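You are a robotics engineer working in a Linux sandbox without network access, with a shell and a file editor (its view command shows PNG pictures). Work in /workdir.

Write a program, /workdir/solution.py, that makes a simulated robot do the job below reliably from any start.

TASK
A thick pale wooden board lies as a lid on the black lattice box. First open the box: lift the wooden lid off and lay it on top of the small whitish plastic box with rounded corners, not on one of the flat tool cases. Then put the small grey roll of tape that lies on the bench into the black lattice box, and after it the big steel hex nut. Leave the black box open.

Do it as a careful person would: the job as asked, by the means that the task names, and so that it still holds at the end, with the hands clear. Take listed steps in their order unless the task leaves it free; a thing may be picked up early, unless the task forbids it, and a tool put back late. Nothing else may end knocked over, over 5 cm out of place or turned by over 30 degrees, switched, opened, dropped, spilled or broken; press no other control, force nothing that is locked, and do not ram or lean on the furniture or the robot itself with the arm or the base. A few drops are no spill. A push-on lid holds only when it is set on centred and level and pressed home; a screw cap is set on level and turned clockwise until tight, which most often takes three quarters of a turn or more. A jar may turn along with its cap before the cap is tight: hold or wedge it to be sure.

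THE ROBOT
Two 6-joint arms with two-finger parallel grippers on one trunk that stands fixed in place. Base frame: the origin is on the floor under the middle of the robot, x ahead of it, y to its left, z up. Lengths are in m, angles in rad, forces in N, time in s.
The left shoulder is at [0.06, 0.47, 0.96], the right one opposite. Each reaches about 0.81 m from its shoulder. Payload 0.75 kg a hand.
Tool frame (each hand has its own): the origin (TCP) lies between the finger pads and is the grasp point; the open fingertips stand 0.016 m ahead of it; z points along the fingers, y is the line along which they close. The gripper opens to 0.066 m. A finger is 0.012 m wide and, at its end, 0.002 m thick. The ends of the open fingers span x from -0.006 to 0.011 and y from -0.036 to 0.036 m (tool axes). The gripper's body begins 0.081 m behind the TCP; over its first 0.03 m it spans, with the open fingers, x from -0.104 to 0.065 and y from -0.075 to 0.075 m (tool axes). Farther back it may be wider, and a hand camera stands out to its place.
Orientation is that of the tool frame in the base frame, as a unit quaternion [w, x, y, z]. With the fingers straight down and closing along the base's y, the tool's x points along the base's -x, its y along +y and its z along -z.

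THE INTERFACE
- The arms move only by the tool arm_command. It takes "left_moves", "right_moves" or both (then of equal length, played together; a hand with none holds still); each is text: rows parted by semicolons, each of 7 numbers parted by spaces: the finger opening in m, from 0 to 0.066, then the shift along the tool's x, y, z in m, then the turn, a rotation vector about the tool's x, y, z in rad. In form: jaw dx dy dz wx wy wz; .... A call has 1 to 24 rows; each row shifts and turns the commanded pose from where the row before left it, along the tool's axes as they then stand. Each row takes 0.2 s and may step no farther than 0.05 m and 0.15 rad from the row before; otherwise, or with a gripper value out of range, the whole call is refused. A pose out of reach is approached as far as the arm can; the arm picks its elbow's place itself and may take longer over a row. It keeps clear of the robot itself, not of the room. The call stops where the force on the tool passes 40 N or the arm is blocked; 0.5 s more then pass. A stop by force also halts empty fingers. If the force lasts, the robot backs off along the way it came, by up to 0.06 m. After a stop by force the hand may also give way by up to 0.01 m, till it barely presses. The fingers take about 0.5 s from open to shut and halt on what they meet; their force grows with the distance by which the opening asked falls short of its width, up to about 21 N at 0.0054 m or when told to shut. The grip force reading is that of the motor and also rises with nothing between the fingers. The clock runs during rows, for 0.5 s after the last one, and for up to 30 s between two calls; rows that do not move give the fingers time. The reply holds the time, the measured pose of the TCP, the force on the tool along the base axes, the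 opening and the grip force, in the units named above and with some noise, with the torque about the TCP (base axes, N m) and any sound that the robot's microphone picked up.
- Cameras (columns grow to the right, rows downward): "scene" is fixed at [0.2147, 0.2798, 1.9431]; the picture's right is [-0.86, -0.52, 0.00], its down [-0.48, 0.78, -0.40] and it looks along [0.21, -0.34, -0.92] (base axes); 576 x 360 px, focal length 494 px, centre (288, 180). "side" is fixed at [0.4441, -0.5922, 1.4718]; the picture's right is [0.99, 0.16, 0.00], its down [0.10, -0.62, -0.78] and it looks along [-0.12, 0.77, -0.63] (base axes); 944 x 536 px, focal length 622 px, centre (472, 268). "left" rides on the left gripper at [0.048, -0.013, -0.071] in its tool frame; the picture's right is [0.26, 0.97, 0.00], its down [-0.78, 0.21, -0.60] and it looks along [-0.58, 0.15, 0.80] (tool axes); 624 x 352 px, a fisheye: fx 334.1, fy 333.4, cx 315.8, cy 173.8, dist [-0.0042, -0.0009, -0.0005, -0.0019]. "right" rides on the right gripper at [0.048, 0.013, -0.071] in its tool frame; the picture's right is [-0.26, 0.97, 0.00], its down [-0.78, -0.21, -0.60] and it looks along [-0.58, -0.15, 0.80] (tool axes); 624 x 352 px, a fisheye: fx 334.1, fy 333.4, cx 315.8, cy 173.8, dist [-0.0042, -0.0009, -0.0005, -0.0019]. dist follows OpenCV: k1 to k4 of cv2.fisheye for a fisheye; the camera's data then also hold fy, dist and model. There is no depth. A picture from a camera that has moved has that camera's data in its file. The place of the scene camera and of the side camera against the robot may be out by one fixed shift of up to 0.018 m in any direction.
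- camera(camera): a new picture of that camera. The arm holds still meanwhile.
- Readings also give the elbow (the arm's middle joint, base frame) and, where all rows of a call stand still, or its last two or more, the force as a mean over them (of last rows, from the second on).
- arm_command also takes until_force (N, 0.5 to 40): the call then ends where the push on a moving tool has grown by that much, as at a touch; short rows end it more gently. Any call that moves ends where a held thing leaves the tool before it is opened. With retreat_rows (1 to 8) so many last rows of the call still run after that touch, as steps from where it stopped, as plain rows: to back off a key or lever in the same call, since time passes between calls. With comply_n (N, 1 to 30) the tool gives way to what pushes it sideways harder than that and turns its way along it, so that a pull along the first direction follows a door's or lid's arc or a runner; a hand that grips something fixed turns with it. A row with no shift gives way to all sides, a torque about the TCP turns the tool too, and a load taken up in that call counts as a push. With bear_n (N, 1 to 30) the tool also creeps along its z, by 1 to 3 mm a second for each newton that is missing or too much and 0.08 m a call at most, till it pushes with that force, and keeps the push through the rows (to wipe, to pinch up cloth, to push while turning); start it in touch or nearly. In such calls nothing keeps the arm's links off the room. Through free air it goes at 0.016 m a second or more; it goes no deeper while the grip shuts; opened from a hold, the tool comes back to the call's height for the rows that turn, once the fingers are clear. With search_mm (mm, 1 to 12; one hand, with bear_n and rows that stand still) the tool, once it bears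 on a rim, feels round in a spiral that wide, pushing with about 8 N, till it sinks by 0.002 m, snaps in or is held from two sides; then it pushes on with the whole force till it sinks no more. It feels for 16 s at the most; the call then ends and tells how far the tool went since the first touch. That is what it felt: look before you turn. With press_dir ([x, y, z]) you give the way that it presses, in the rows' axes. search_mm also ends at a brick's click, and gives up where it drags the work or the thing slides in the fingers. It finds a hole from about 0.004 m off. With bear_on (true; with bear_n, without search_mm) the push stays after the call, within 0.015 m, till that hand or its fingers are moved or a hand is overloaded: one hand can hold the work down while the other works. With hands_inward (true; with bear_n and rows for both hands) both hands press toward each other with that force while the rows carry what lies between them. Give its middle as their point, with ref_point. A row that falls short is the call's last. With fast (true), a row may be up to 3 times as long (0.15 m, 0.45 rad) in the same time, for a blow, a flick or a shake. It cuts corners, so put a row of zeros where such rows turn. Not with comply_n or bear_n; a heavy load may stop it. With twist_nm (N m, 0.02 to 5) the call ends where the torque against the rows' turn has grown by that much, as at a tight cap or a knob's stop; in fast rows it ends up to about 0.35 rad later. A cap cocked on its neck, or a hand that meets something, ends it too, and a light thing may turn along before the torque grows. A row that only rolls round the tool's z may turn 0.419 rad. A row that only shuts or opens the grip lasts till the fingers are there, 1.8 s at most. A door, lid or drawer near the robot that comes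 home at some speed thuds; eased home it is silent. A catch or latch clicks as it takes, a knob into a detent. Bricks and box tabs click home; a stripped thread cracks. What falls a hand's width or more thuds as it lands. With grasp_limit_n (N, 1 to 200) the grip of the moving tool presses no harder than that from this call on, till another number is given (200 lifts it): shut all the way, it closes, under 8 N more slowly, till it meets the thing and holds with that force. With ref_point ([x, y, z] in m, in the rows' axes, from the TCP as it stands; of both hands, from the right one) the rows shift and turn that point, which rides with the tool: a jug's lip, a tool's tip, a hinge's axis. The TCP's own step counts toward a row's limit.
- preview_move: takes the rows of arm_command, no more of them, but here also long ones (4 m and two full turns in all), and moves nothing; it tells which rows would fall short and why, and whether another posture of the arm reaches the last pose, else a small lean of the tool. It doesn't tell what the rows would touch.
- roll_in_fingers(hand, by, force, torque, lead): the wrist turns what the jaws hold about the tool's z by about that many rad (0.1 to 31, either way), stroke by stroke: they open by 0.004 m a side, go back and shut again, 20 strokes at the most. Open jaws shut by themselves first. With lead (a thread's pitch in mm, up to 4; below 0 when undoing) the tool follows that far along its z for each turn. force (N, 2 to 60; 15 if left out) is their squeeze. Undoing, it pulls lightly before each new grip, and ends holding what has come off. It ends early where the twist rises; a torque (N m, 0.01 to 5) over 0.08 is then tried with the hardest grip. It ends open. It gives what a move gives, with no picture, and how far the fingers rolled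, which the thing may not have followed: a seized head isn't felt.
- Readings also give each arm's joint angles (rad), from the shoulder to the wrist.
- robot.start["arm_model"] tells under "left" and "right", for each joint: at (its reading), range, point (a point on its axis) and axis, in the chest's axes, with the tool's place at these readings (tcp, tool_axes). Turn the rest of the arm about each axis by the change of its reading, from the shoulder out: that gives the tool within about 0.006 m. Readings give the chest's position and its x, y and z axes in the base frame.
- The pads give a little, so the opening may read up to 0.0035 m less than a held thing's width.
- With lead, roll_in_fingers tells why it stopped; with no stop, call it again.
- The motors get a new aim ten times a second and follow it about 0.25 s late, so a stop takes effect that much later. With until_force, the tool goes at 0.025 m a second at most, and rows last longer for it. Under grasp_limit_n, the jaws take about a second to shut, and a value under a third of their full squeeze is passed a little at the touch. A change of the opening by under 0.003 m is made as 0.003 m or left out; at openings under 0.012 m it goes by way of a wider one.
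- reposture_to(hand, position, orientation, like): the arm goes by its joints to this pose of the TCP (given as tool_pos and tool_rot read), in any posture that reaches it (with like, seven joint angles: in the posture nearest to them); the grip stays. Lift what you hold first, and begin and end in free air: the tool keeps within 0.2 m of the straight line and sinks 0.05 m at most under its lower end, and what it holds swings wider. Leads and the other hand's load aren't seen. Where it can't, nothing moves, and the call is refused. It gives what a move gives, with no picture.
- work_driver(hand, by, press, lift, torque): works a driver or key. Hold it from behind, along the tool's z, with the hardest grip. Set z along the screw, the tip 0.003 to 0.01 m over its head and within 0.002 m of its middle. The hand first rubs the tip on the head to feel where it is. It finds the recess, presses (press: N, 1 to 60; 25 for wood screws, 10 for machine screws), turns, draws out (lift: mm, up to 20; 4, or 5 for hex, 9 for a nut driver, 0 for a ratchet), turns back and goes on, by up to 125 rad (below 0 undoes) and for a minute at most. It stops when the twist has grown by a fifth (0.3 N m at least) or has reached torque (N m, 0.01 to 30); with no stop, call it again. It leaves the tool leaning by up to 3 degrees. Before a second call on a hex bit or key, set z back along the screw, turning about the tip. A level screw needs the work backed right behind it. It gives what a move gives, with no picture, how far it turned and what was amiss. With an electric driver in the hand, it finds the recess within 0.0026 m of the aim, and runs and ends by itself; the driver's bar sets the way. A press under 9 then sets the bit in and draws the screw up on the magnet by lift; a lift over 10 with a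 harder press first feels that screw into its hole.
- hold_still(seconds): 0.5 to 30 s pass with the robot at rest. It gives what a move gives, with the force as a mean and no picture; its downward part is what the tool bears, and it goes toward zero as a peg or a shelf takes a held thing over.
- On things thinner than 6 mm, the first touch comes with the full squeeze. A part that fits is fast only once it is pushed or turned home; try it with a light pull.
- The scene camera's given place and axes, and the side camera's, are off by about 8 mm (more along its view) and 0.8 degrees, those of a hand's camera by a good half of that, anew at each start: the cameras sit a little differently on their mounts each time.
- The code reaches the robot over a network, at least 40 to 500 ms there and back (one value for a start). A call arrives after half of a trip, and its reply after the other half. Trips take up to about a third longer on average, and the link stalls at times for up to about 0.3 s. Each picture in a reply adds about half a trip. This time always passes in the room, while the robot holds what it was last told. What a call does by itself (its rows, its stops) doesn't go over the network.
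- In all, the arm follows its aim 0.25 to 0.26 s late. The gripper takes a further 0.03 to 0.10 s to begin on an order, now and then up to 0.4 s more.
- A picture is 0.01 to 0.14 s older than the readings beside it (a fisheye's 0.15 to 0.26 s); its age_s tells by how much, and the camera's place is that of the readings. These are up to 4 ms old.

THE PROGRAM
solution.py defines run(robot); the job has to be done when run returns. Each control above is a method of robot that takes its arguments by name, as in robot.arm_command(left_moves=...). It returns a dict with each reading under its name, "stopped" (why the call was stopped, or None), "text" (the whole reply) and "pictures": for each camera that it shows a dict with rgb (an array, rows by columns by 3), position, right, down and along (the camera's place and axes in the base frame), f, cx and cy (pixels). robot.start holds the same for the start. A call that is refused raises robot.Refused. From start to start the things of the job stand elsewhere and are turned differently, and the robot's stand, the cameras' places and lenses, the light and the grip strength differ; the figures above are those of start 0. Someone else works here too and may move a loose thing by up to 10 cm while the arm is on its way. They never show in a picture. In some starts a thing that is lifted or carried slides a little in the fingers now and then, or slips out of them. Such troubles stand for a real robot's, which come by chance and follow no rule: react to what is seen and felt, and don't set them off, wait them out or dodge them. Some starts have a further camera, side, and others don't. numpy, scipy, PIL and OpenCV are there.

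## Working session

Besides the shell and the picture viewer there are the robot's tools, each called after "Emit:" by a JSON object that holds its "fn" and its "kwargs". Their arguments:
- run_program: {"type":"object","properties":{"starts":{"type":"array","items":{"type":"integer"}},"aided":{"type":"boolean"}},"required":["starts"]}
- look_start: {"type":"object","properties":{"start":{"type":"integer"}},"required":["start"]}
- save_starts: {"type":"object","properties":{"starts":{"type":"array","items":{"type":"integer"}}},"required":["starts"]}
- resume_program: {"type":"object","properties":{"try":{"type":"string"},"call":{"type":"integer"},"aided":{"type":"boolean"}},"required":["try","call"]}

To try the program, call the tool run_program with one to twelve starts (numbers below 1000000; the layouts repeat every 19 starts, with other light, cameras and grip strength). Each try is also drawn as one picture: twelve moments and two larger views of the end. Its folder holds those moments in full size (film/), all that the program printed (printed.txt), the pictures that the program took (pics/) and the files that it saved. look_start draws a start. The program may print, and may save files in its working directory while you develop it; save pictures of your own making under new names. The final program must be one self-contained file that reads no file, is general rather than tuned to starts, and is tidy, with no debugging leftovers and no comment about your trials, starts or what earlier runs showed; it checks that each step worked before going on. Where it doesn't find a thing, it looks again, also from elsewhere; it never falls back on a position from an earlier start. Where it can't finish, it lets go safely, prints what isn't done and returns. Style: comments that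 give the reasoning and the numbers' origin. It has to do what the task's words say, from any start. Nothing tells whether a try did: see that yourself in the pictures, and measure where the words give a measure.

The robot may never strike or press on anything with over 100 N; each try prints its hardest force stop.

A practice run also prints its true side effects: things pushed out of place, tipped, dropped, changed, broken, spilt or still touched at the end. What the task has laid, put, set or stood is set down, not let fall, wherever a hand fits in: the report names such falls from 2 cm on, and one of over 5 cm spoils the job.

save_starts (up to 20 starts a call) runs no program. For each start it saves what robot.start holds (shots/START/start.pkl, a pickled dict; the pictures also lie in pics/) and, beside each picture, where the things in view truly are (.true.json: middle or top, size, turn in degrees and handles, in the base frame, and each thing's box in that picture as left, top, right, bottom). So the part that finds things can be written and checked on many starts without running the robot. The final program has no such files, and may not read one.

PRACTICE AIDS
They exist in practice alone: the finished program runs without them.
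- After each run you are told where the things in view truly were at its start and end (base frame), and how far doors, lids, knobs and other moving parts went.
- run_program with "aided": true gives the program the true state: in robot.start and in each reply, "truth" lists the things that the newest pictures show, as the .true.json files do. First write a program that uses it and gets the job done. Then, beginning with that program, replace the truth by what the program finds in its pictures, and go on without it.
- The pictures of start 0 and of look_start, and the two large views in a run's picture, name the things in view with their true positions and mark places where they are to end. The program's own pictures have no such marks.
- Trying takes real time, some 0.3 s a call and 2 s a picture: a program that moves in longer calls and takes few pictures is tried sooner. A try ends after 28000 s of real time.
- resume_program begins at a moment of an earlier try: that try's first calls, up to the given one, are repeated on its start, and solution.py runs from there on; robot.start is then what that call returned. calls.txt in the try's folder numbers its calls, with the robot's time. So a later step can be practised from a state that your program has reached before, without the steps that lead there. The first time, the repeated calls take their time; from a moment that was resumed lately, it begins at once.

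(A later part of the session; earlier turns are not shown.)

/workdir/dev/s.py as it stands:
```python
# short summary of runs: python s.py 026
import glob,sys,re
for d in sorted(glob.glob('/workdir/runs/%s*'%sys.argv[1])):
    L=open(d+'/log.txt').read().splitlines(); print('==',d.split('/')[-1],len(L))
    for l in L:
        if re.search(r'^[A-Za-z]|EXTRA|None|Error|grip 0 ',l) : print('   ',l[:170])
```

```bash
cd /workdir; python dev/s.py 031 | grep -v reposture | grep -v "grip 0" ; sed -n '/scene stow/,$p' runs/031_start111/log.txt | cut -c1-170 | sed -n '22,110p'
```

```text
== 031_start100 156
    Done: the lid lies on the white box, the tape and the nut in the black box.
== 031_start101 149
    Done: the lid lies on the white box, the tape and the nut in the black box.
== 031_start102 154
    Done: the lid lies on the white box, the tape and the nut in the black box.
== 031_start103 158
    Done: the lid lies on the white box, the tape and the nut in the black box.
== 031_start104 148
    Done: the lid lies on the white box, the tape and the nut in the black box.
== 031_start105 145
    Done: the lid lies on the white box, the tape and the nut in the black box.
== 031_start106 151
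    Done: the lid lies on the white box, the tape and the nut in the black box.
== 031_start107 172
    Done: the lid lies on the white box, the tape and the nut in the black box.
== 031_start108 156
    Done: the lid lies on the white box, the tape and the nut in the black box.
== 031_start109 155
    Done: the lid lies on the white box, the tape and the nut in the black box.
== 031_start110 164
    Done: the lid lies on the white box, the tape and the nut in the black box.
== 031_start111 249
    Not done: the nut did not come to lie in the black box
 158.1 grip 0.034 [495 176 847] opening 0.0339 force 0.1
 160.3 set_in    l [494 176 903] err [ 0  2 -2] rot 0.2 F [ -2   1 -10] jaw 0.0339 q2 1.39
 162.2 look_into l [ 494  174 1011] err [0 0 1] rot 0.4 F [ -3   2 -10] jaw 0.0339 q2 1.13
 163.8 look_into l [ 399  221 1009] err [-1  0  4] rot 0.6 F [ 16 -10   3] jaw 0.0658 q2 1.47
  [84] left look_into tape [519 199 831]/71/90
      locate(next 0.32) tape [505 194 838] yaw -0 tilt 0 score 0.68 share 1.00 true err [-14  -5   7] yaw 0
 166.4 stow      l [ 402  221 1097] err [ 1  1 -3] rot 0.2 F [-18  11 -13] jaw 0.0658 q2 1.13
 170.2 stow      l [ 236  558 1144] err [-4 -2  4] rot 1.7 F [  3   0 -10] jaw 0.0658 q2 1.76
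  [87] scene stow
      locate(next 0.53) black box [457 181 848] yaw 179 tilt 0 score 0.75 share 1.00 true err [-8  1 -7] yaw -1
      locate(next 0.41) nut [399  57 817] yaw 46 tilt 0 score 0.62 share 1.00 true err [-9  3  1] yaw -10
 181.3 pick      l [ 393   71 1026] err [-2 -2 -4] rot 0.7 F [-16  20 -11] jaw 0.0658 q2 0.99
 183.9 pick      l [395  73 929] err [0 0 1] rot 0.5 F [ 2 -3  7] jaw 0.0658 q2 1.23
  [91] left pick
      locate(next 0.00) nut [396  46 823] yaw -5 tilt 0 score 0.73 share 0.92 true err [-12  -8   7] yaw -1
 188.1 pick      l [391  54 873] err [-1  0 -2] rot 0.1 F [ 3 -3  6] jaw 0.0437 q2 1.30
  [93] left pick
      locate(next 0.00) nut [397  46 821] yaw 54 tilt 0 score 0.79 share 1.00 true err [-11  -8   5] yaw -2
 190.8 pick      l [396  48 834] err [ 1 -2  1] rot 0.9 F [-14  17   0] jaw 0.0437 q2 1.26
 192.2 grip 0 [396  48 833] opening 0.0 force 25.8
 193.6 grip 0.044 [396  48 833] opening 0.0437 force 0.1
 196.6 pick      l [389  61 919] err [ -2   1 -13] rot 2.0 F [ 1 -2 -8] jaw 0.0437 q2 1.22
 199.3 stow      l [ 388   61 1103] err [-2  1  3] rot 0.2 F [ 2 -4 -8] jaw 0.0437 q2 1.12
 207.5 stow      l [ 240  559 1139] err [ 0 -1 -1] rot 0.8 F [ -7  -6 -11] jaw 0.0655 q2 1.77
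  [101] scene stow black box [465 181 855]/0/0 tape [518 200 831]/71/90
      locate(next 0.51) black box [457 182 851] yaw 178 tilt 0 score 0.75 share 1.00 true err [-8  1 -4] yaw -2
      locate(next 0.41) nut [399  57 817] yaw 46 tilt 0 score 0.62 share 1.00 true err [-9  3  1] yaw -10
 218.2 pick      l [ 395   72 1026] err [ 0 -1 -4] rot 0.9 F [-16  18 -10] jaw 0.0655 q2 0.98
 220.8 pick      l [394  74 927] err [-1  0  0] rot 0.3 F [ 2 -5  5] jaw 0.0655 q2 1.25
  [105] left pick
      locate(next 0.00) nut [396  46 822] yaw -4 tilt 0 score 0.72 share 0.92 true err [-12  -8   6] yaw -0
 225.6 pick      l [392  55 876] err [1 1 2] rot 0.5 F [ 14 -16  -2] jaw 0.0437 q2 1.56
  [107] left pick
      locate(next 0.00) nut [396  49 821] yaw 54 tilt 0 score 0.74 share 1.00 true err [-12  -5   5] yaw -2
 228.4 pick      l [392  53 831] err [-1  0 -2] rot 0.4 F [-15  17   0] jaw 0.0437 q2 1.28
 229.8 grip 0 [392  53 831] opening 0.0 force 25.3
 231.2 grip 0.044 [392  53 831] opening 0.0437 force 0.0
 234.3 pick      l [390  63 933] err [1 1 1] rot 0.2 F [ 15 -17   0] jaw 0.0437 q2 1.51
 237.1 stow      l [ 388   63 1100] err [-2  1  0] rot 0.3 F [ 0 -1 -9] jaw 0.0437 q2 1.44
 245.3 stow      l [ 241  560 1142] err [1 0 2] rot 0.8 F [ -5  -5 -10] jaw 0.0655 q2 1.76
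  [115] scene stow black box [465 182 855]/0/0
      locate(next 0.51) black box [457 182 851] yaw 178 tilt 0 score 0.76 share 1.00 true err [-8  0 -4] yaw -2
      locate(next 0.41) nut [399  57 817] yaw 46 tilt 0 score 0.62 share 1.00 true err [-9  3  1] yaw -10
 256.6 pick      l [ 393   73 1025] err [-1  0 -5] rot 0.9 F [-16  19 -10] jaw 0.0655 q2 1.00
 259.2 pick      l [394  72 927] err [ 0 -1 -1] rot 0.5 F [ 2 -4  8] jaw 0.0655 q2 1.24
  [119] left pick
      locate(next 0.00) nut [396  46 823] yaw -6 tilt 0 score 0.75 share 0.99 true err [-12  -8   7] yaw -2
 263.7 pick      l [390  55 872] err [-2  1 -2] rot 0.5 F [-2  2  5] jaw 0.0437 q2 1.25
  [121] left pick
      locate(next 0.00) nut [397  46 820] yaw 54 tilt 0 score 0.80 share 1.00 true err [-11  -8   4] yaw -2
 266.7 pick      l [395  49 833] err [ 0 -1  0] rot 0.4 F [ 4 -3  6] jaw 0.0437 q2 1.24
 268.1 grip 0 [394  50 832] opening 0.0 force 22.9
 269.4 grip 0.044 [394  50 830] opening 0.0437 force 0.1
 272.4 pick      l [390  60 932] err [-1  1  0] rot 0.6 F [-1  0 -9] jaw 0.0437 q2 1.19
 275.0 stow      l [ 390   60 1104] err [-1  1  4] rot 0.5 F [ 7 -8  0] jaw 0.0437 q2 0.99
 283.2 stow      l [ 240  561 1143] err [0 1 3] rot 0.6 F [ -7  -4 -12] jaw 0.0655 q2 1.75
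  [129] scene stow
      locate(next 0.50) black box [457 182 851] yaw 178 tilt 0 score 0.76 share 1.00 true err [-8  0 -4] yaw -2
      locate(next 0.41) nut [399  57 817] yaw 46 tilt 0 score 0.62 share 1.00 true err [-9  3  1] yaw -10
 294.6 pick      l [ 392   72 1027] err [-3 -1 -3] rot 0.6 F [-16  19 -10] jaw 0.0655 q2 1.00
 296.9 pick      l [394  71 927] err [-1 -2  0] rot 0.4 F [0 0 5] jaw 0.0655 q2 1.24
  [133] left pick
      locate(next 0.00) nut [396  46 822] yaw 53 tilt 0 score 0.75 share 1.00 true err [-12  -8   6] yaw -3
 301.9 pick      l [392  54 873] err [0 0 0] rot 0.3 F [ 3 -3  6] jaw 0.0437 q2 1.25
  [135] left pick
      locate(next 0.00) nut [397  46 820] yaw 54 tilt 0 score 0.82 share 1.00 true err [-11  -8   4] yaw -2
 304.5 pick      l [394  51 831] err [ 0  0 -1] rot 0.4 F [ 2 -2  5] jaw 0.0437 q2 1.26
 305.9 grip 0 [394  51 830] opening 0.0 force 25.8
 307.3 grip 0.044 [394  51 830] opening 0.0444 force 0.0
 310.4 pick      l [391  60 932] err [1 0 0] rot 0.3 F [ -2   2 -10] jaw 0.0444 q2 1.17
 313.0 stow      l [ 389   62 1100] err [-2  1  0] rot 0.3 F [ -2   0 -11] jaw 0.0444 q2 1.01
 321.0 stow      l [ 241  560 1142] err [1 0 2] rot 0.9 F [ -4  -5 -10] jaw 0.0655 q2 1.75
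  [143] scene stow nut [405  54 816]/84/0
      locate(next 0.51) black box [457 182 851] yaw 178 tilt 0 score 0.76 share 1.00 true err [-8  0 -4] yaw -2
      locate(next 0.41) nut [395  57 817] yaw 46 tilt 0 score 0.62 share 1.00 true err [-10   3   1] yaw -8
 329.4 pick      l [ 313   60 1027] err [ 2  2 -3] rot 0.7 F [-4 15 -2] jaw 0.0655 q2 1.56
 332.2 pick      l [311  56 899] err [-1 -2 -1] rot 0.4 F [ 0 -4  6] jaw 0.0655 q2 1.76
  [146] left pick
      locate(next 0.27) nut [382  54 815] yaw 53 tilt 0 score 0.67 share 1.00 true err [-23   0  -1] yaw -1
 336.8 pick      l [345  55 858] err [1 1 1] rot 0.4 F [-7 13  4] jaw 0.0444 q2 1.73
  [148] left pick
      locate(next 0.00) nut [384  53 814] yaw 51 tilt 0 score 0.63 share 1.00 true err [-21  -1  -2] yaw -3
 339.9 pick      l [376  53 829] err [1 0 0] rot 0.1 F [-7 14  5] jaw 0.0444 q2 1.68
 341.2 grip 0 [377  51 830] opening 0.0 force 25.9
 342.6 grip 0.044 [377  51 830] opening 0.0437 force 0.1
 345.8 pick      l [300  57 899] err [-1  2  2] rot 0.3 F [  6 -16  -6] jaw 0.0437 q2 1.77
 348.8 stow      l [ 301   57 1100] err [-1  1  0] rot 0.4 F [ 2  1 -9] jaw 0.0437 q2 1.38
 353.8 stow      l [ 239  561 1142] err [-1  1  2] rot 0.4 F [ -6  -5 -12] jaw 0.0655 q2 1.75
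  [155] scene stow nut [409  54 816]/83/0
```

```bash
cd /workdir; head -42 runs/031_start103/log.txt | cut -c1-190; echo; head -42 runs/031_start106/log.txt | cut -c1-190; grep -n "black box \[" runs/031_start106/log.txt | grep -v locate | grep -v measure| cut -c1-170
```

```text
   2.1 open_box  l [ 333  713 1097] err [ 0  0 -3] rot 0.6 F [-11 -11 -11] jaw 0.0659 q2 1.37
   4.7 open_box  l [ 239  557 1142] err [-1 -3  2] rot 1.0 F [8 6 7] jaw 0.0659 q2 1.76
   5.8 open_box  r [ 315 -161 1097] err [ 0  1 -3] rot 0.2 F [-12 -14 -13] jaw 0.0659 q2 1.24
   9.7 open_box  r [ 196 -522 1140] err [-4 -2  0] rot 1.1 F [  2   1 -10] jaw 0.0659 q2 1.86
  [5] scene open_box board [517  82 920]/173/0 black box [517  82 855]/83/0 white box [ 471 -209  855]/28/0 tape [390   0 827]/0/90 nut [305  -3 816]/-96/0
      locate(next 0.55) board [523  73 933] yaw 173 tilt 0 score 0.82 share 1.00 true err [ 6 -9 13] yaw -0
      locate(next 0.44) black box [525  67 854] yaw -97 tilt 0 score 0.52 share 0.36 true err [  8 -15  -1] yaw 0
      locate(next 0.36) tape [396 -18 828] yaw 0 tilt 0 score 0.61 share 0.99 true err [  6 -18   1] yaw 0
      locate(next 0.41) nut [312 -21 815] yaw 52 tilt 0 score 0.50 share 1.00 true err [  7 -18  -1] yaw -2
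  15.8 slide_lid l [ 455  138 1059] err [  7   5 -11] rot 2.0 F [-16  16  -9] jaw 0.0659 q2 1.01
  [7] left slide_lid
      measure |n|2.1 [-9 17] off [-1.9  0.4  0.1  4.  -0.7  1.3] step [ 0 -4 -2] as board [510  83 922] yaw 175 tilt 4 score 0.82 share 0.80 true err [-7  1  2] yaw 2
  20.2 slide_lid l [486  12 984] err [0 0 0] rot 0.3 F [-10   8   0] jaw 0.0659 q2 1.14
  22.3 slide_lid l [506 -16 933] err [ 3  4 -3] rot 0.2 F [-20  18  -2] jaw 0.0659 q2 0.99
  23.4 slide_lid l [503 -21 936] err [ 0 -1  0] rot 0.3 F [-19  18  -3] jaw 0.0659 q2 0.97
  28.2 slide_lid l [506  71 925] err [ -4  -5 -10] rot 1.2 F [ 8 -9 -2] jaw 0.0659 q2 0.97
  29.5 slide_lid l [507  75 926] err [-3 -6 -9] rot 0.8 F [  9 -11   0] jaw 0.0659 q2 0.97
  32.3 slide_lid l [506  62 969] err [ -2  -3 -16] rot 1.6 F [ 22 -18   3] jaw 0.0659 q2 1.04
  34.4 open_box  l [ 509   64 1085] err [  1  -2 -15] rot 1.7 F [ 2  0 -7] jaw 0.0659 q2 1.01
  39.9 open_box  l [ 238  551 1148] err [-2 -9  8] rot 3.7 F [ -5  -6 -11] jaw 0.0659 q2 1.76
  [16] scene open_box board [519 162 920]/174/0 black box [517  85 855]/83/0
      locate(next 0.56) board [516 170 931] yaw 174 tilt 0 score 0.80 share 1.00 true err [-3  8 11] yaw 0
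      locate(next 0.43) black box [514  85 858] yaw -98 tilt 0 score 0.55 share 0.42 true err [-3  0  3] yaw -1
      locate(next 0.36) tape [388  -1 829] yaw 0 tilt 0 score 0.62 share 1.00 true err [-2 -1  2] yaw 0
      locate(next 0.42) nut [304  -4 814] yaw 52 tilt 0 score 0.50 share 1.00 true err [-1 -1 -2] yaw -2
      locate(next 0.49) white box [ 467 -222  854] yaw 28 tilt 0 score 0.60 share 1.00 true err [ -4 -13  -1] yaw 0
  47.1 reposture err [ 4  9 10] q [-0.42 -0.28  2.47  0.22 -0.36  1.39] None
  48.1 pinch_lid l [ 429  285 1032] err [3 6 2] rot 1.0 F [ 0 -2  8] jaw 0.0659 q2 2.47
  50.4 pinch_lid l [427 279 980] err [1 0 0] rot 0.1 F [1 0 9] jaw 0.0659 q2 2.54
  [20] left pinch_lid
      measure |n|1.3 [1 4] off [-1.2  0.4 -0.2  3.7 -0.7  2.4] step [4 4 2] as board [512 164 919] yaw 173 tilt 1 score 0.63 share 0.66 true err [-7  2 -1] yaw -1
  54.4 pinch_lid l [427 285 920] err [0 2 0] rot 1.0 F [-10  -1   8] jaw 0.0659 q2 2.49
  [22] left pinch_lid
      measure |n|0.6 [1 1] off [-1.3 -0.   0.2  3.6 -0.9  2.3] step [-2  0  2] as board [520 170 918] yaw 173 tilt 0 score 0.58 share 0.71 true err [ 1  8 -2] yaw -1
  58.4 pinch_lid l [466 230 918] err [-1 -1 -2] rot 0.4 F [-11   4   7] jaw 0.0659 q2 2.31
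  [24] left pinch_lid
      measure |n|0.6 [ 1 -1] off [-1.1 -0.2  0.5  3.6 -0.9  2.3] step [-1  2  0] as board [519 167 920] yaw 173 tilt 0 score 0.69 share 0.43 true err [0 5 0] yaw -1
  61.4 pinch_lid l [483 213 919] err [ 1  1 -1] rot 0.5 F [-11   6   6] jaw 0.0659 q2 2.23
  62.9 grip 0 [483 213 921] opening 0.0407 force 33.6
  66.0 carry_lid l [478 212 973] err [ -3   0 -16] rot 2.8 F [  4   0 -25] jaw 0.0397 q2 2.24
  67.2 carry_lid l [481 212 989] err [ 0  0 -1] rot 0.3 F [  1  -1 -21] jaw 0.0397 q2 2.23
  [29] scene watch_lid board [518 160 987]/175/2

   4.6 open_box  l [ 241  562 1135] err [ 1  2 -5] rot 1.5 F [ -7  -6 -10] jaw 0.066 q2 1.77
   6.2 open_box  r [ 283  -67 1099] err [ 1  1 -1] rot 0.2 F [13 22 12] jaw 0.066 q2 1.03
  10.9 open_box  r [ 201 -522 1135] err [ 1 -2 -5] rot 1.8 F [ -6   4 -13] jaw 0.066 q2 1.88
  [4] scene open_box board [520 180 920]/90/0 black box [520 180 855]/0/0 white box [494  -9 855]/-84/0 tape [390  50 827]/0/90 nut [318  60 816]/-70/0
      locate(next 0.56) board [500 171 920] yaw 91 tilt 0 score 0.85 share 1.00 true err [-20  -9   0] yaw 1
      locate(next 0.48) black box [499 175 853] yaw -177 tilt 0 score 0.53 share 0.42 true err [-21  -5  -2] yaw 3
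      locate(next 0.33) tape [374  44 829] yaw 0 tilt 0 score 0.68 share 1.00 true err [-16  -6   2] yaw 0
      locate(next 0.41) nut [304  53 817] yaw 17 tilt 0 score 0.58 share 1.00 true err [-14  -7   1] yaw -3
  16.9 slide_lid l [ 415  220 1072] err [-2 -7  2] rot 0.8 F [-14  10 -10] jaw 0.066 q2 1.29
  [6] left slide_lid
      measure |n|1.7 [15  9] off [ 0.4 -0.1  0.1 -2.5  0.1  0.8] step [-4 -5  0] as board [524 191 922] yaw 91 tilt 2 score 0.82 share 0.83 true err [ 4 11  2] yaw 1
  22.3 slide_lid l [587 190 987] err [-1  1 -1] rot 0.7 F [-19  14  -5] jaw 0.066 q2 1.03
  24.6 slide_lid l [617 189 937] err [-1 -2  0] rot 0.6 F [-21  13  -3] jaw 0.066 q2 0.97
  30.0 slide_lid l [525 188 929] err [ 4  1 -6] rot 0.7 F [ 24 -13   0] jaw 0.066 q2 0.98
  31.7 slide_lid l [518 187 929] err [ 4  1 -5] rot 0.6 F [ 24 -13   1] jaw 0.066 q2 0.98
  34.9 slide_lid l [530 187 974] err [  2   0 -10] rot 0.9 F [ 25 -14   4] jaw 0.066 q2 0.99
  37.2 open_box  l [ 532  186 1095] err [ 3  0 -5] rot 0.5 F [ 3 -2 -4] jaw 0.066 q2 0.98
  42.0 open_box  l [ 234  559 1139] err [-6 -1 -1] rot 0.8 F [7 2 3] jaw 0.066 q2 1.78
  [14] scene open_box board [436 176 920]/92/0 black box [517 180 855]/0/0
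      locate(next 0.54) board [434 176 920] yaw 92 tilt 0 score 0.85 share 1.00 true err [-2  0  0] yaw 0
      locate(next 0.46) black box [512 179 852] yaw -179 tilt 0 score 0.53 share 0.34 true err [-5 -1 -3] yaw 1
      locate(next 0.33) tape [389  52 828] yaw 0 tilt 0 score 0.64 share 0.92 true err [-1  2  1] yaw 0
      locate(next 0.43) nut [319  61 816] yaw 17 tilt 0 score 0.58 share 1.00 true err [1 1 0] yaw -3
      locate(next 0.48) white box [492  -3 860] yaw 96 tilt 0 score 0.73 share 1.00 true err [-2  6  5] yaw -0
  51.2 reposture err [-4 -5 -2] q [-1.35  0.35  1.71 -1.93 -1.67  2.59] None
  52.6 pinch_lid l [ 321  144 1029] err [-5 -6 -1] rot 1.1 F [-2 10 -3] jaw 0.066 q2 1.70
  55.3 pinch_lid l [326 148 974] err [ 0 -2 -6] rot 0.6 F [ 0 -4  5] jaw 0.066 q2 1.75
  56.9 pinch_lid l [326 149 974] err [ 0  0 -6] rot 0.6 F [  3 -17  -5] jaw 0.066 q2 1.76
  58.2 pinch_lid l [326 149 979] err [ 0 -1 -1] rot 0.1 F [ 0  2 -8] jaw 0.066 q2 1.75
  [20] left pinch_lid
      measure |n|1.2 [-2  4] off [ 1.2 -0.1 -0.  -3.1 -0.2  2. ] step [3 5 0] as board [430 171 921] yaw 91 tilt 1 score 0.68 share 0.58 true err [-6 -5  1] yaw -1
  62.7 pinch_lid l [322 149 923] err [-2 -4  4] rot 0.9 F [ 2 -3  5] jaw 0.066 q2 2.04
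  64.1 pinch_lid l [324 153 919] err [ 0  0 -1] rot 0.5 F [-1  0  4] jaw 0.066 q2 2.05
  [23] left pinch_lid
      measure |n|1.0 [2 0] off [ 0.6 -0.4  0.3 -3.3 -0.5  1.9] step [-4  0  2] as board [437 180 918] yaw 92 tilt 0 score 0.76 share 0.61 true err [ 1  4 -2] yaw 0
  67.6 pinch_lid l [366 161 918] err [ 0  0 -1] rot 0.4 F [-5 10  5] jaw 0.066 q2 2.04
  [25] left pinch_lid
      measure |n|1.0 [ 0 -2] off [ 0.8 -0.6  0.7 -3.4 -0.5  1.7] step [0 3 0] as board [433 174 920] yaw 92 tilt 0 score 0.73 share 0.65 true err [-3 -2  0] yaw -0
  70.5 pinch_lid l [378 161 920] err [ 0 -1  0] rot 0.3 F [-5 12  5] jaw 0.066 q2 2.02
  72.3 grip 0 [379 160 921] opening 0.041 force 20.8
  75.3 carry_lid l [379 165 976] err [  0   3 -14] rot 2.2 F [  0  -2 -19] jaw 0.0403 q2 2.02
  76.8 carry_lid l [379 163 989] err [ 0  2 -1] rot 0.3 F [  1  -2 -19] jaw 0.0403 q2 2.02
4:  [4] scene open_box board [520 180 920]/90/0 black box [520 180 855]/0/0 white box [494  -9 855]/-84/0 tape [390  50 827]/0/90 nut [318  60 816]/-70/0
19:  [14] scene open_box board [436 176 920]/92/0 black box [517 180 855]/0/0
143:  [111] left look_into black box [512 174 855]/0/0 tape [461 179 831]/-100/90 nut [527 182 820]/90/0
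```

```bash
cd /workdir; ls; ls dev; wc -l dev/p*.py; cat runs/031_start111/log.txt | tail -150
```

```text
__pycache__
dev
pics
runs
shots
solution.py
start0
base0.py
cam.py
dbg.py
dbg2.py
e1.py
e10.py
e11.py
e12.py
e13.py
e2.py
e3.py
e30.py
e31.py
e32.py
e4.py
e5.py
e6.py
e7.py
e8.py
e9.py
ed.py
f17_0.pkl
f17_1.pkl
f17b_0.pkl
f17b_1.pkl
final.py
m1.png
m2.png
m3.png
mk.sh
mont.py
o1.txt
o2.txt
ov.py
p1_arm.py
p1_old.py
p2_old.py
p2_see.py
p3_things.py
p4_old.py
p4_plan.py
p5_job.py
p5_old.py
p5_old2.py
s.py
shape.py
summ.py
t1.py
t10.py
t11.py
t12.py
t13.py
t14.py
t15.py
t16.py
t17.py
t18.py
t19.py
t2.py
t20.py
t21.py
t22.py
t23.py
t24.py
t25.py
t3.py
t4.py
t5.py
t6.py
t7.py
t8.py
t9.py
tile.py
vis.py
   272 dev/p1_arm.py
   253 dev/p1_old.py
   126 dev/p2_old.py
   127 dev/p2_see.py
   224 dev/p3_things.py
   219 dev/p4_old.py
   255 dev/p4_plan.py
   501 dev/p5_job.py
   478 dev/p5_old.py
   355 dev/p5_old2.py
  2810 total
      locate(next 0.00) tape [339  51 837] yaw 0 tilt 0 score 0.61 share 0.82 true err [-1  1 10] yaw 0
 138.6 pick      l [316  55 850] err [ 0 -1 -1] rot 0.3 F [ 1 -1  6] jaw 0.0336 q2 1.57
 139.9 grip 0 [315  55 849] opening 0.0088 force 32.8
 143.1 pick      l [322  77 947] err [ 0  1 -1] rot 0.4 F [ -1   0 -10] jaw 0.0088 q2 1.49
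 145.7 set_in    l [ 322   76 1011] err [1 0 1] rot 0.2 F [ -1   0 -11] jaw 0.0088 q2 1.33
 149.3 set_in    l [ 493  173 1008] err [-1  0 -2] rot 0.3 F [-20  13  -8] jaw 0.0088 q2 1.14
 151.1 set_in    l [493 175 955] err [0 2 1] rot 0.5 F [ 4 -3  6] jaw 0.0088 q2 1.29
  [77] left set_in tape [513 196 934]/71/88
      measure |n|0.7 [0 1] off [-0.4  1.3 -0.7 -1.   1.7 -1.6] step [-4 -3 -6] as black box [462 182 860] yaw 180 tilt 1 score 0.75 share 0.23 true err [-3  2  5] yaw -0
 154.1 set_in    l [495 173 874] err [ 1 -1 -1] rot 0.6 F [ 2 -2  5] jaw 0.0088 q2 1.42
 156.7 set_in    l [495 176 848] err [1 2 1] rot 0.3 F [ 3 -1  9] jaw 0.0088 q2 1.46
 158.1 grip 0.034 [495 176 847] opening 0.0339 force 0.1
 160.3 set_in    l [494 176 903] err [ 0  2 -2] rot 0.2 F [ -2   1 -10] jaw 0.0339 q2 1.39
 162.2 look_into l [ 494  174 1011] err [0 0 1] rot 0.4 F [ -3   2 -10] jaw 0.0339 q2 1.13
 163.8 look_into l [ 399  221 1009] err [-1  0  4] rot 0.6 F [ 16 -10   3] jaw 0.0658 q2 1.47
  [84] left look_into tape [519 199 831]/71/90
      locate(next 0.32) tape [505 194 838] yaw -0 tilt 0 score 0.68 share 1.00 true err [-14  -5   7] yaw 0
 166.4 stow      l [ 402  221 1097] err [ 1  1 -3] rot 0.2 F [-18  11 -13] jaw 0.0658 q2 1.13
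 170.2 stow      l [ 236  558 1144] err [-4 -2  4] rot 1.7 F [  3   0 -10] jaw 0.0658 q2 1.76
  [87] scene stow
      locate(next 0.53) black box [457 181 848] yaw 179 tilt 0 score 0.75 share 1.00 true err [-8  1 -7] yaw -1
      locate(next 0.41) nut [399  57 817] yaw 46 tilt 0 score 0.62 share 1.00 true err [-9  3  1] yaw -10
 181.3 pick      l [ 393   71 1026] err [-2 -2 -4] rot 0.7 F [-16  20 -11] jaw 0.0658 q2 0.99
 183.9 pick      l [395  73 929] err [0 0 1] rot 0.5 F [ 2 -3  7] jaw 0.0658 q2 1.23
  [91] left pick
      locate(next 0.00) nut [396  46 823] yaw -5 tilt 0 score 0.73 share 0.92 true err [-12  -8   7] yaw -1
 188.1 pick      l [391  54 873] err [-1  0 -2] rot 0.1 F [ 3 -3  6] jaw 0.0437 q2 1.30
  [93] left pick
      locate(next 0.00) nut [397  46 821] yaw 54 tilt 0 score 0.79 share 1.00 true err [-11  -8   5] yaw -2
 190.8 pick      l [396  48 834] err [ 1 -2  1] rot 0.9 F [-14  17   0] jaw 0.0437 q2 1.26
 192.2 grip 0 [396  48 833] opening 0.0 force 25.8
 193.6 grip 0.044 [396  48 833] opening 0.0437 force 0.1
 196.6 pick      l [389  61 919] err [ -2   1 -13] rot 2.0 F [ 1 -2 -8] jaw 0.0437 q2 1.22
 199.3 stow      l [ 388   61 1103] err [-2  1  3] rot 0.2 F [ 2 -4 -8] jaw 0.0437 q2 1.12
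 207.5 stow      l [ 240  559 1139] err [ 0 -1 -1] rot 0.8 F [ -7  -6 -11] jaw 0.0655 q2 1.77
  [101] scene stow black box [465 181 855]/0/0 tape [518 200 831]/71/90
      locate(next 0.51) black box [457 182 851] yaw 178 tilt 0 score 0.75 share 1.00 true err [-8  1 -4] yaw -2
      locate(next 0.41) nut [399  57 817] yaw 46 tilt 0 score 0.62 share 1.00 true err [-9  3  1] yaw -10
 218.2 pick      l [ 395   72 1026] err [ 0 -1 -4] rot 0.9 F [-16  18 -10] jaw 0.0655 q2 0.98
 220.8 pick      l [394  74 927] err [-1  0  0] rot 0.3 F [ 2 -5  5] jaw 0.0655 q2 1.25
  [105] left pick
      locate(next 0.00) nut [396  46 822] yaw -4 tilt 0 score 0.72 share 0.92 true err [-12  -8   6] yaw -0
 225.6 pick      l [392  55 876] err [1 1 2] rot 0.5 F [ 14 -16  -2] jaw 0.0437 q2 1.56
  [107] left pick
      locate(next 0.00) nut [396  49 821] yaw 54 tilt 0 score 0.74 share 1.00 true err [-12  -5   5] yaw -2
 228.4 pick      l [392  53 831] err [-1  0 -2] rot 0.4 F [-15  17   0] jaw 0.0437 q2 1.28
 229.8 grip 0 [392  53 831] opening 0.0 force 25.3
 231.2 grip 0.044 [392  53 831] opening 0.0437 force 0.0
 234.3 pick      l [390  63 933] err [1 1 1] rot 0.2 F [ 15 -17   0] jaw 0.0437 q2 1.51
 237.1 stow      l [ 388   63 1100] err [-2  1  0] rot 0.3 F [ 0 -1 -9] jaw 0.0437 q2 1.44
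 245.3 stow      l [ 241  560 1142] err [1 0 2] rot 0.8 F [ -5  -5 -10] jaw 0.0655 q2 1.76
  [115] scene stow black box [465 182 855]/0/0
      locate(next 0.51) black box [457 182 851] yaw 178 tilt 0 score 0.76 share 1.00 true err [-8  0 -4] yaw -2
      locate(next 0.41) nut [399  57 817] yaw 46 tilt 0 score 0.62 share 1.00 true err [-9  3  1] yaw -10
 256.6 pick      l [ 393   73 1025] err [-1  0 -5] rot 0.9 F [-16  19 -10] jaw 0.0655 q2 1.00
 259.2 pick      l [394  72 927] err [ 0 -1 -1] rot 0.5 F [ 2 -4  8] jaw 0.0655 q2 1.24
  [119] left pick
      locate(next 0.00) nut [396  46 823] yaw -6 tilt 0 score 0.75 share 0.99 true err [-12  -8   7] yaw -2
 263.7 pick      l [390  55 872] err [-2  1 -2] rot 0.5 F [-2  2  5] jaw 0.0437 q2 1.25
  [121] left pick
      locate(next 0.00) nut [397  46 820] yaw 54 tilt 0 score 0.80 share 1.00 true err [-11  -8   4] yaw -2
 266.7 pick      l [395  49 833] err [ 0 -1  0] rot 0.4 F [ 4 -3  6] jaw 0.0437 q2 1.24
 268.1 grip 0 [394  50 832] opening 0.0 force 22.9
 269.4 grip 0.044 [394  50 830] opening 0.0437 force 0.1
 272.4 pick      l [390  60 932] err [-1  1  0] rot 0.6 F [-1  0 -9] jaw 0.0437 q2 1.19
 275.0 stow      l [ 390   60 1104] err [-1  1  4] rot 0.5 F [ 7 -8  0] jaw 0.0437 q2 0.99
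 283.2 stow      l [ 240  561 1143] err [0 1 3] rot 0.6 F [ -7  -4 -12] jaw 0.0655 q2 1.75
  [129] scene stow
      locate(next 0.50) black box [457 182 851] yaw 178 tilt 0 score 0.76 share 1.00 true err [-8  0 -4] yaw -2
      locate(next 0.41) nut [399  57 817] yaw 46 tilt 0 score 0.62 share 1.00 true err [-9  3  1] yaw -10
 294.6 pick      l [ 392   72 1027] err [-3 -1 -3] rot 0.6 F [-16  19 -10] jaw 0.0655 q2 1.00
 296.9 pick      l [394  71 927] err [-1 -2  0] rot 0.4 F [0 0 5] jaw 0.0655 q2 1.24
  [133] left pick
      locate(next 0.00) nut [396  46 822] yaw 53 tilt 0 score 0.75 share 1.00 true err [-12  -8   6] yaw -3
 301.9 pick      l [392  54 873] err [0 0 0] rot 0.3 F [ 3 -3  6] jaw 0.0437 q2 1.25
  [135] left pick
      locate(next 0.00) nut [397  46 820] yaw 54 tilt 0 score 0.82 share 1.00 true err [-11  -8   4] yaw -2
 304.5 pick      l [394  51 831] err [ 0  0 -1] rot 0.4 F [ 2 -2  5] jaw 0.0437 q2 1.26
 305.9 grip 0 [394  51 830] opening 0.0 force 25.8
 307.3 grip 0.044 [394  51 830] opening 0.0444 force 0.0
 310.4 pick      l [391  60 932] err [1 0 0] rot 0.3 F [ -2   2 -10] jaw 0.0444 q2 1.17
 313.0 stow      l [ 389   62 1100] err [-2  1  0] rot 0.3 F [ -2   0 -11] jaw 0.0444 q2 1.01
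 321.0 stow      l [ 241  560 1142] err [1 0 2] rot 0.9 F [ -4  -5 -10] jaw 0.0655 q2 1.75
  [143] scene stow nut [405  54 816]/84/0
      locate(next 0.51) black box [457 182 851] yaw 178 tilt 0 score 0.76 share 1.00 true err [-8  0 -4] yaw -2
      locate(next 0.41) nut [395  57 817] yaw 46 tilt 0 score 0.62 share 1.00 true err [-10   3   1] yaw -8
 329.4 pick      l [ 313   60 1027] err [ 2  2 -3] rot 0.7 F [-4 15 -2] jaw 0.0655 q2 1.56
 332.2 pick      l [311  56 899] err [-1 -2 -1] rot 0.4 F [ 0 -4  6] jaw 0.0655 q2 1.76
  [146] left pick
      locate(next 0.27) nut [382  54 815] yaw 53 tilt 0 score 0.67 share 1.00 true err [-23   0  -1] yaw -1
 336.8 pick      l [345  55 858] err [1 1 1] rot 0.4 F [-7 13  4] jaw 0.0444 q2 1.73
  [148] left pick
      locate(next 0.00) nut [384  53 814] yaw 51 tilt 0 score 0.63 share 1.00 true err [-21  -1  -2] yaw -3
 339.9 pick      l [376  53 829] err [1 0 0] rot 0.1 F [-7 14  5] jaw 0.0444 q2 1.68
 341.2 grip 0 [377  51 830] opening 0.0 force 25.9
 342.6 grip 0.044 [377  51 830] opening 0.0437 force 0.1
 345.8 pick      l [300  57 899] err [-1  2  2] rot 0.3 F [  6 -16  -6] jaw 0.0437 q2 1.77
 348.8 stow      l [ 301   57 1100] err [-1  1  0] rot 0.4 F [ 2  1 -9] jaw 0.0437 q2 1.38
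 353.8 stow      l [ 239  561 1142] err [-1  1  2] rot 0.4 F [ -6  -5 -12] jaw 0.0655 q2 1.75
  [155] scene stow nut [409  54 816]/83/0
      locate(next 0.51) black box [457 182 851] yaw 178 tilt 0 score 0.76 share 1.00 true err [-8  0 -4] yaw -2
      locate(next 0.41) nut [399  57 817] yaw 46 tilt 0 score 0.64 share 1.00 true err [-10   3   1] yaw -7
 364.6 pick      l [ 394   72 1027] err [ 0 -1 -3] rot 0.4 F [-17  20 -11] jaw 0.0655 q2 0.99
 367.2 pick      l [394  74 928] err [0 1 0] rot 0.3 F [ 2 -3  8] jaw 0.0655 q2 1.24
  [159] left pick
      locate(next 0.00) nut [396  46 820] yaw 52 tilt 0 score 0.70 share 0.90 true err [-13  -8   4] yaw -1
 371.6 pick      l [393  56 870] err [ 1  2 -1] rot 0.5 F [ 2 -1  6] jaw 0.0437 q2 1.25
  [161] left pick
      locate(next 0.00) nut [398  46 820] yaw 51 tilt 0 score 0.80 share 1.00 true err [-11  -8   4] yaw -2
 374.3 pick      l [395  51 829] err [ 0  0 -2] rot 0.5 F [-3  4  5] jaw 0.0437 q2 1.26
 375.7 grip 0 [395  49 830] opening 0.0 force 23.5
 377.1 grip 0.044 [396  50 831] opening 0.0444 force 0.1
 380.0 pick      l [393  60 930] err [ 1  0 -1] rot 0.3 F [-1  0 -8] jaw 0.0444 q2 1.17
 382.6 stow      l [ 390   59 1103] err [-1 -1  3] rot 0.5 F [ -2   2 -10] jaw 0.0444 q2 1.00
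 390.6 stow      l [ 238  558 1141] err [-2 -2  1] rot 0.6 F [ -7  -5 -12] jaw 0.0661 q2 1.76
  [169] scene stow nut [401  50 816]/85/0
      locate(next 0.50) black box [457 182 851] yaw 178 tilt 0 score 0.76 share 1.00 true err [-8  0 -4] yaw -2
      locate(next 0.41) nut [393  53 816] yaw 52 tilt 0 score 0.63 share 1.00 true err [-8  3  0] yaw -3
 398.8 pick      l [ 312   59 1026] err [ 1  0 -4] rot 0.7 F [-4 14 -2] jaw 0.0661 q2 1.60
 401.8 pick      l [310  58 900] err [-2 -1  0] rot 0.3 F [ 2 -4  6] jaw 0.0661 q2 1.80
  [172] left pick
      locate(next 0.25) nut [379  51 815] yaw 55 tilt 0 score 0.67 share 1.00 true err [-22   1  -1] yaw -0
 406.3 pick      l [343  56 855] err [ 2  3 -1] rot 0.4 F [-7 13  5] jaw 0.0441 q2 1.77
 407.3 pick      l [342  52 856] err [ 0 -1  0] rot 0.2 F [-3 11  3] jaw 0.0441 q2 1.76
  [175] left pick
      locate(next 0.00) nut [383  50 813] yaw -5 tilt 0 score 0.63 share 1.00 true err [-18   0  -3] yaw 0
 410.1 pick      l [374  51 827] err [0 1 0] rot 0.2 F [-8 14  5] jaw 0.0441 q2 1.71
 411.5 grip 0 [374  49 827] opening 0.0 force 24.0
 412.9 grip 0.044 [375  49 827] opening 0.0437 force 0.1
 415.9 pick      l [302  54 901] err [ 1 -2  4] rot 0.4 F [  6 -17  -6] jaw 0.0437 q2 1.79
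 418.9 stow      l [ 301   56 1104] err [-1  0  4] rot 0.5 F [ 1  3 -8] jaw 0.0437 q2 1.40
 423.8 stow      l [ 240  560 1138] err [ 0  0 -2] rot 0.6 F [ -7  -6 -12] jaw 0.0658 q2 1.77
  [182] scene stow nut [408  51 816]/90/0
      locate(next 0.50) black box [457 182 851] yaw 178 tilt 0 score 0.76 share 1.00 true err [-8  0 -4] yaw -2
      locate(next 0.41) nut [399  54 817] yaw 6 tilt 0 score 0.62 share 1.00 true err [-9  3  1] yaw 6
 435.4 pick      l [ 398   69 1024] err [ 2 -1 -6] rot 0.7 F [-17  19 -10] jaw 0.0658 q2 1.00
 438.0 pick      l [394  71 929] err [-2  1  1] rot 0.5 F [ 2 -2  6] jaw 0.0658 q2 1.21
  [186] left pick
      locate(next 0.00) nut [396  43 822] yaw -1 tilt 0 score 0.72 share 0.90 true err [-12  -8   6] yaw -1
 442.5 pick      l [394  52 873] err [ 1  0 -1] rot 0.5 F [-1  3  3] jaw 0.0437 q2 1.43
  [188] left pick
      locate(next 0.00) nut [396  45 821] yaw -1 tilt 0 score 0.77 share 1.00 true err [-12  -6   5] yaw -1
 445.0 pick      l [393  51 832] err [-1  1 -1] rot 0.5 F [-14  18   0] jaw 0.0437 q2 1.27
 446.4 grip 0 [393  51 832] opening 0.0 force 24.4
 447.8 grip 0.044 [393  51 832] opening 0.0441 force 0.1
 450.8 pick      l [394  62 935] err [3 1 3] rot 0.5 F [ 13 -16  -1] jaw 0.0441 q2 1.37
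Not done: the nut did not come to lie in the black box
 453.3           l [ 391   62 1102] err [-1  1  2] rot 0.1 F [  0   0 -10] jaw 0.0441 q2 1.28
 461.5           l [ 240  558 1139] err [ 0 -2 -1] rot 0.5 F [ -7  -6 -12] jaw 0.0661 q2 1.77
  [196] scene 
```

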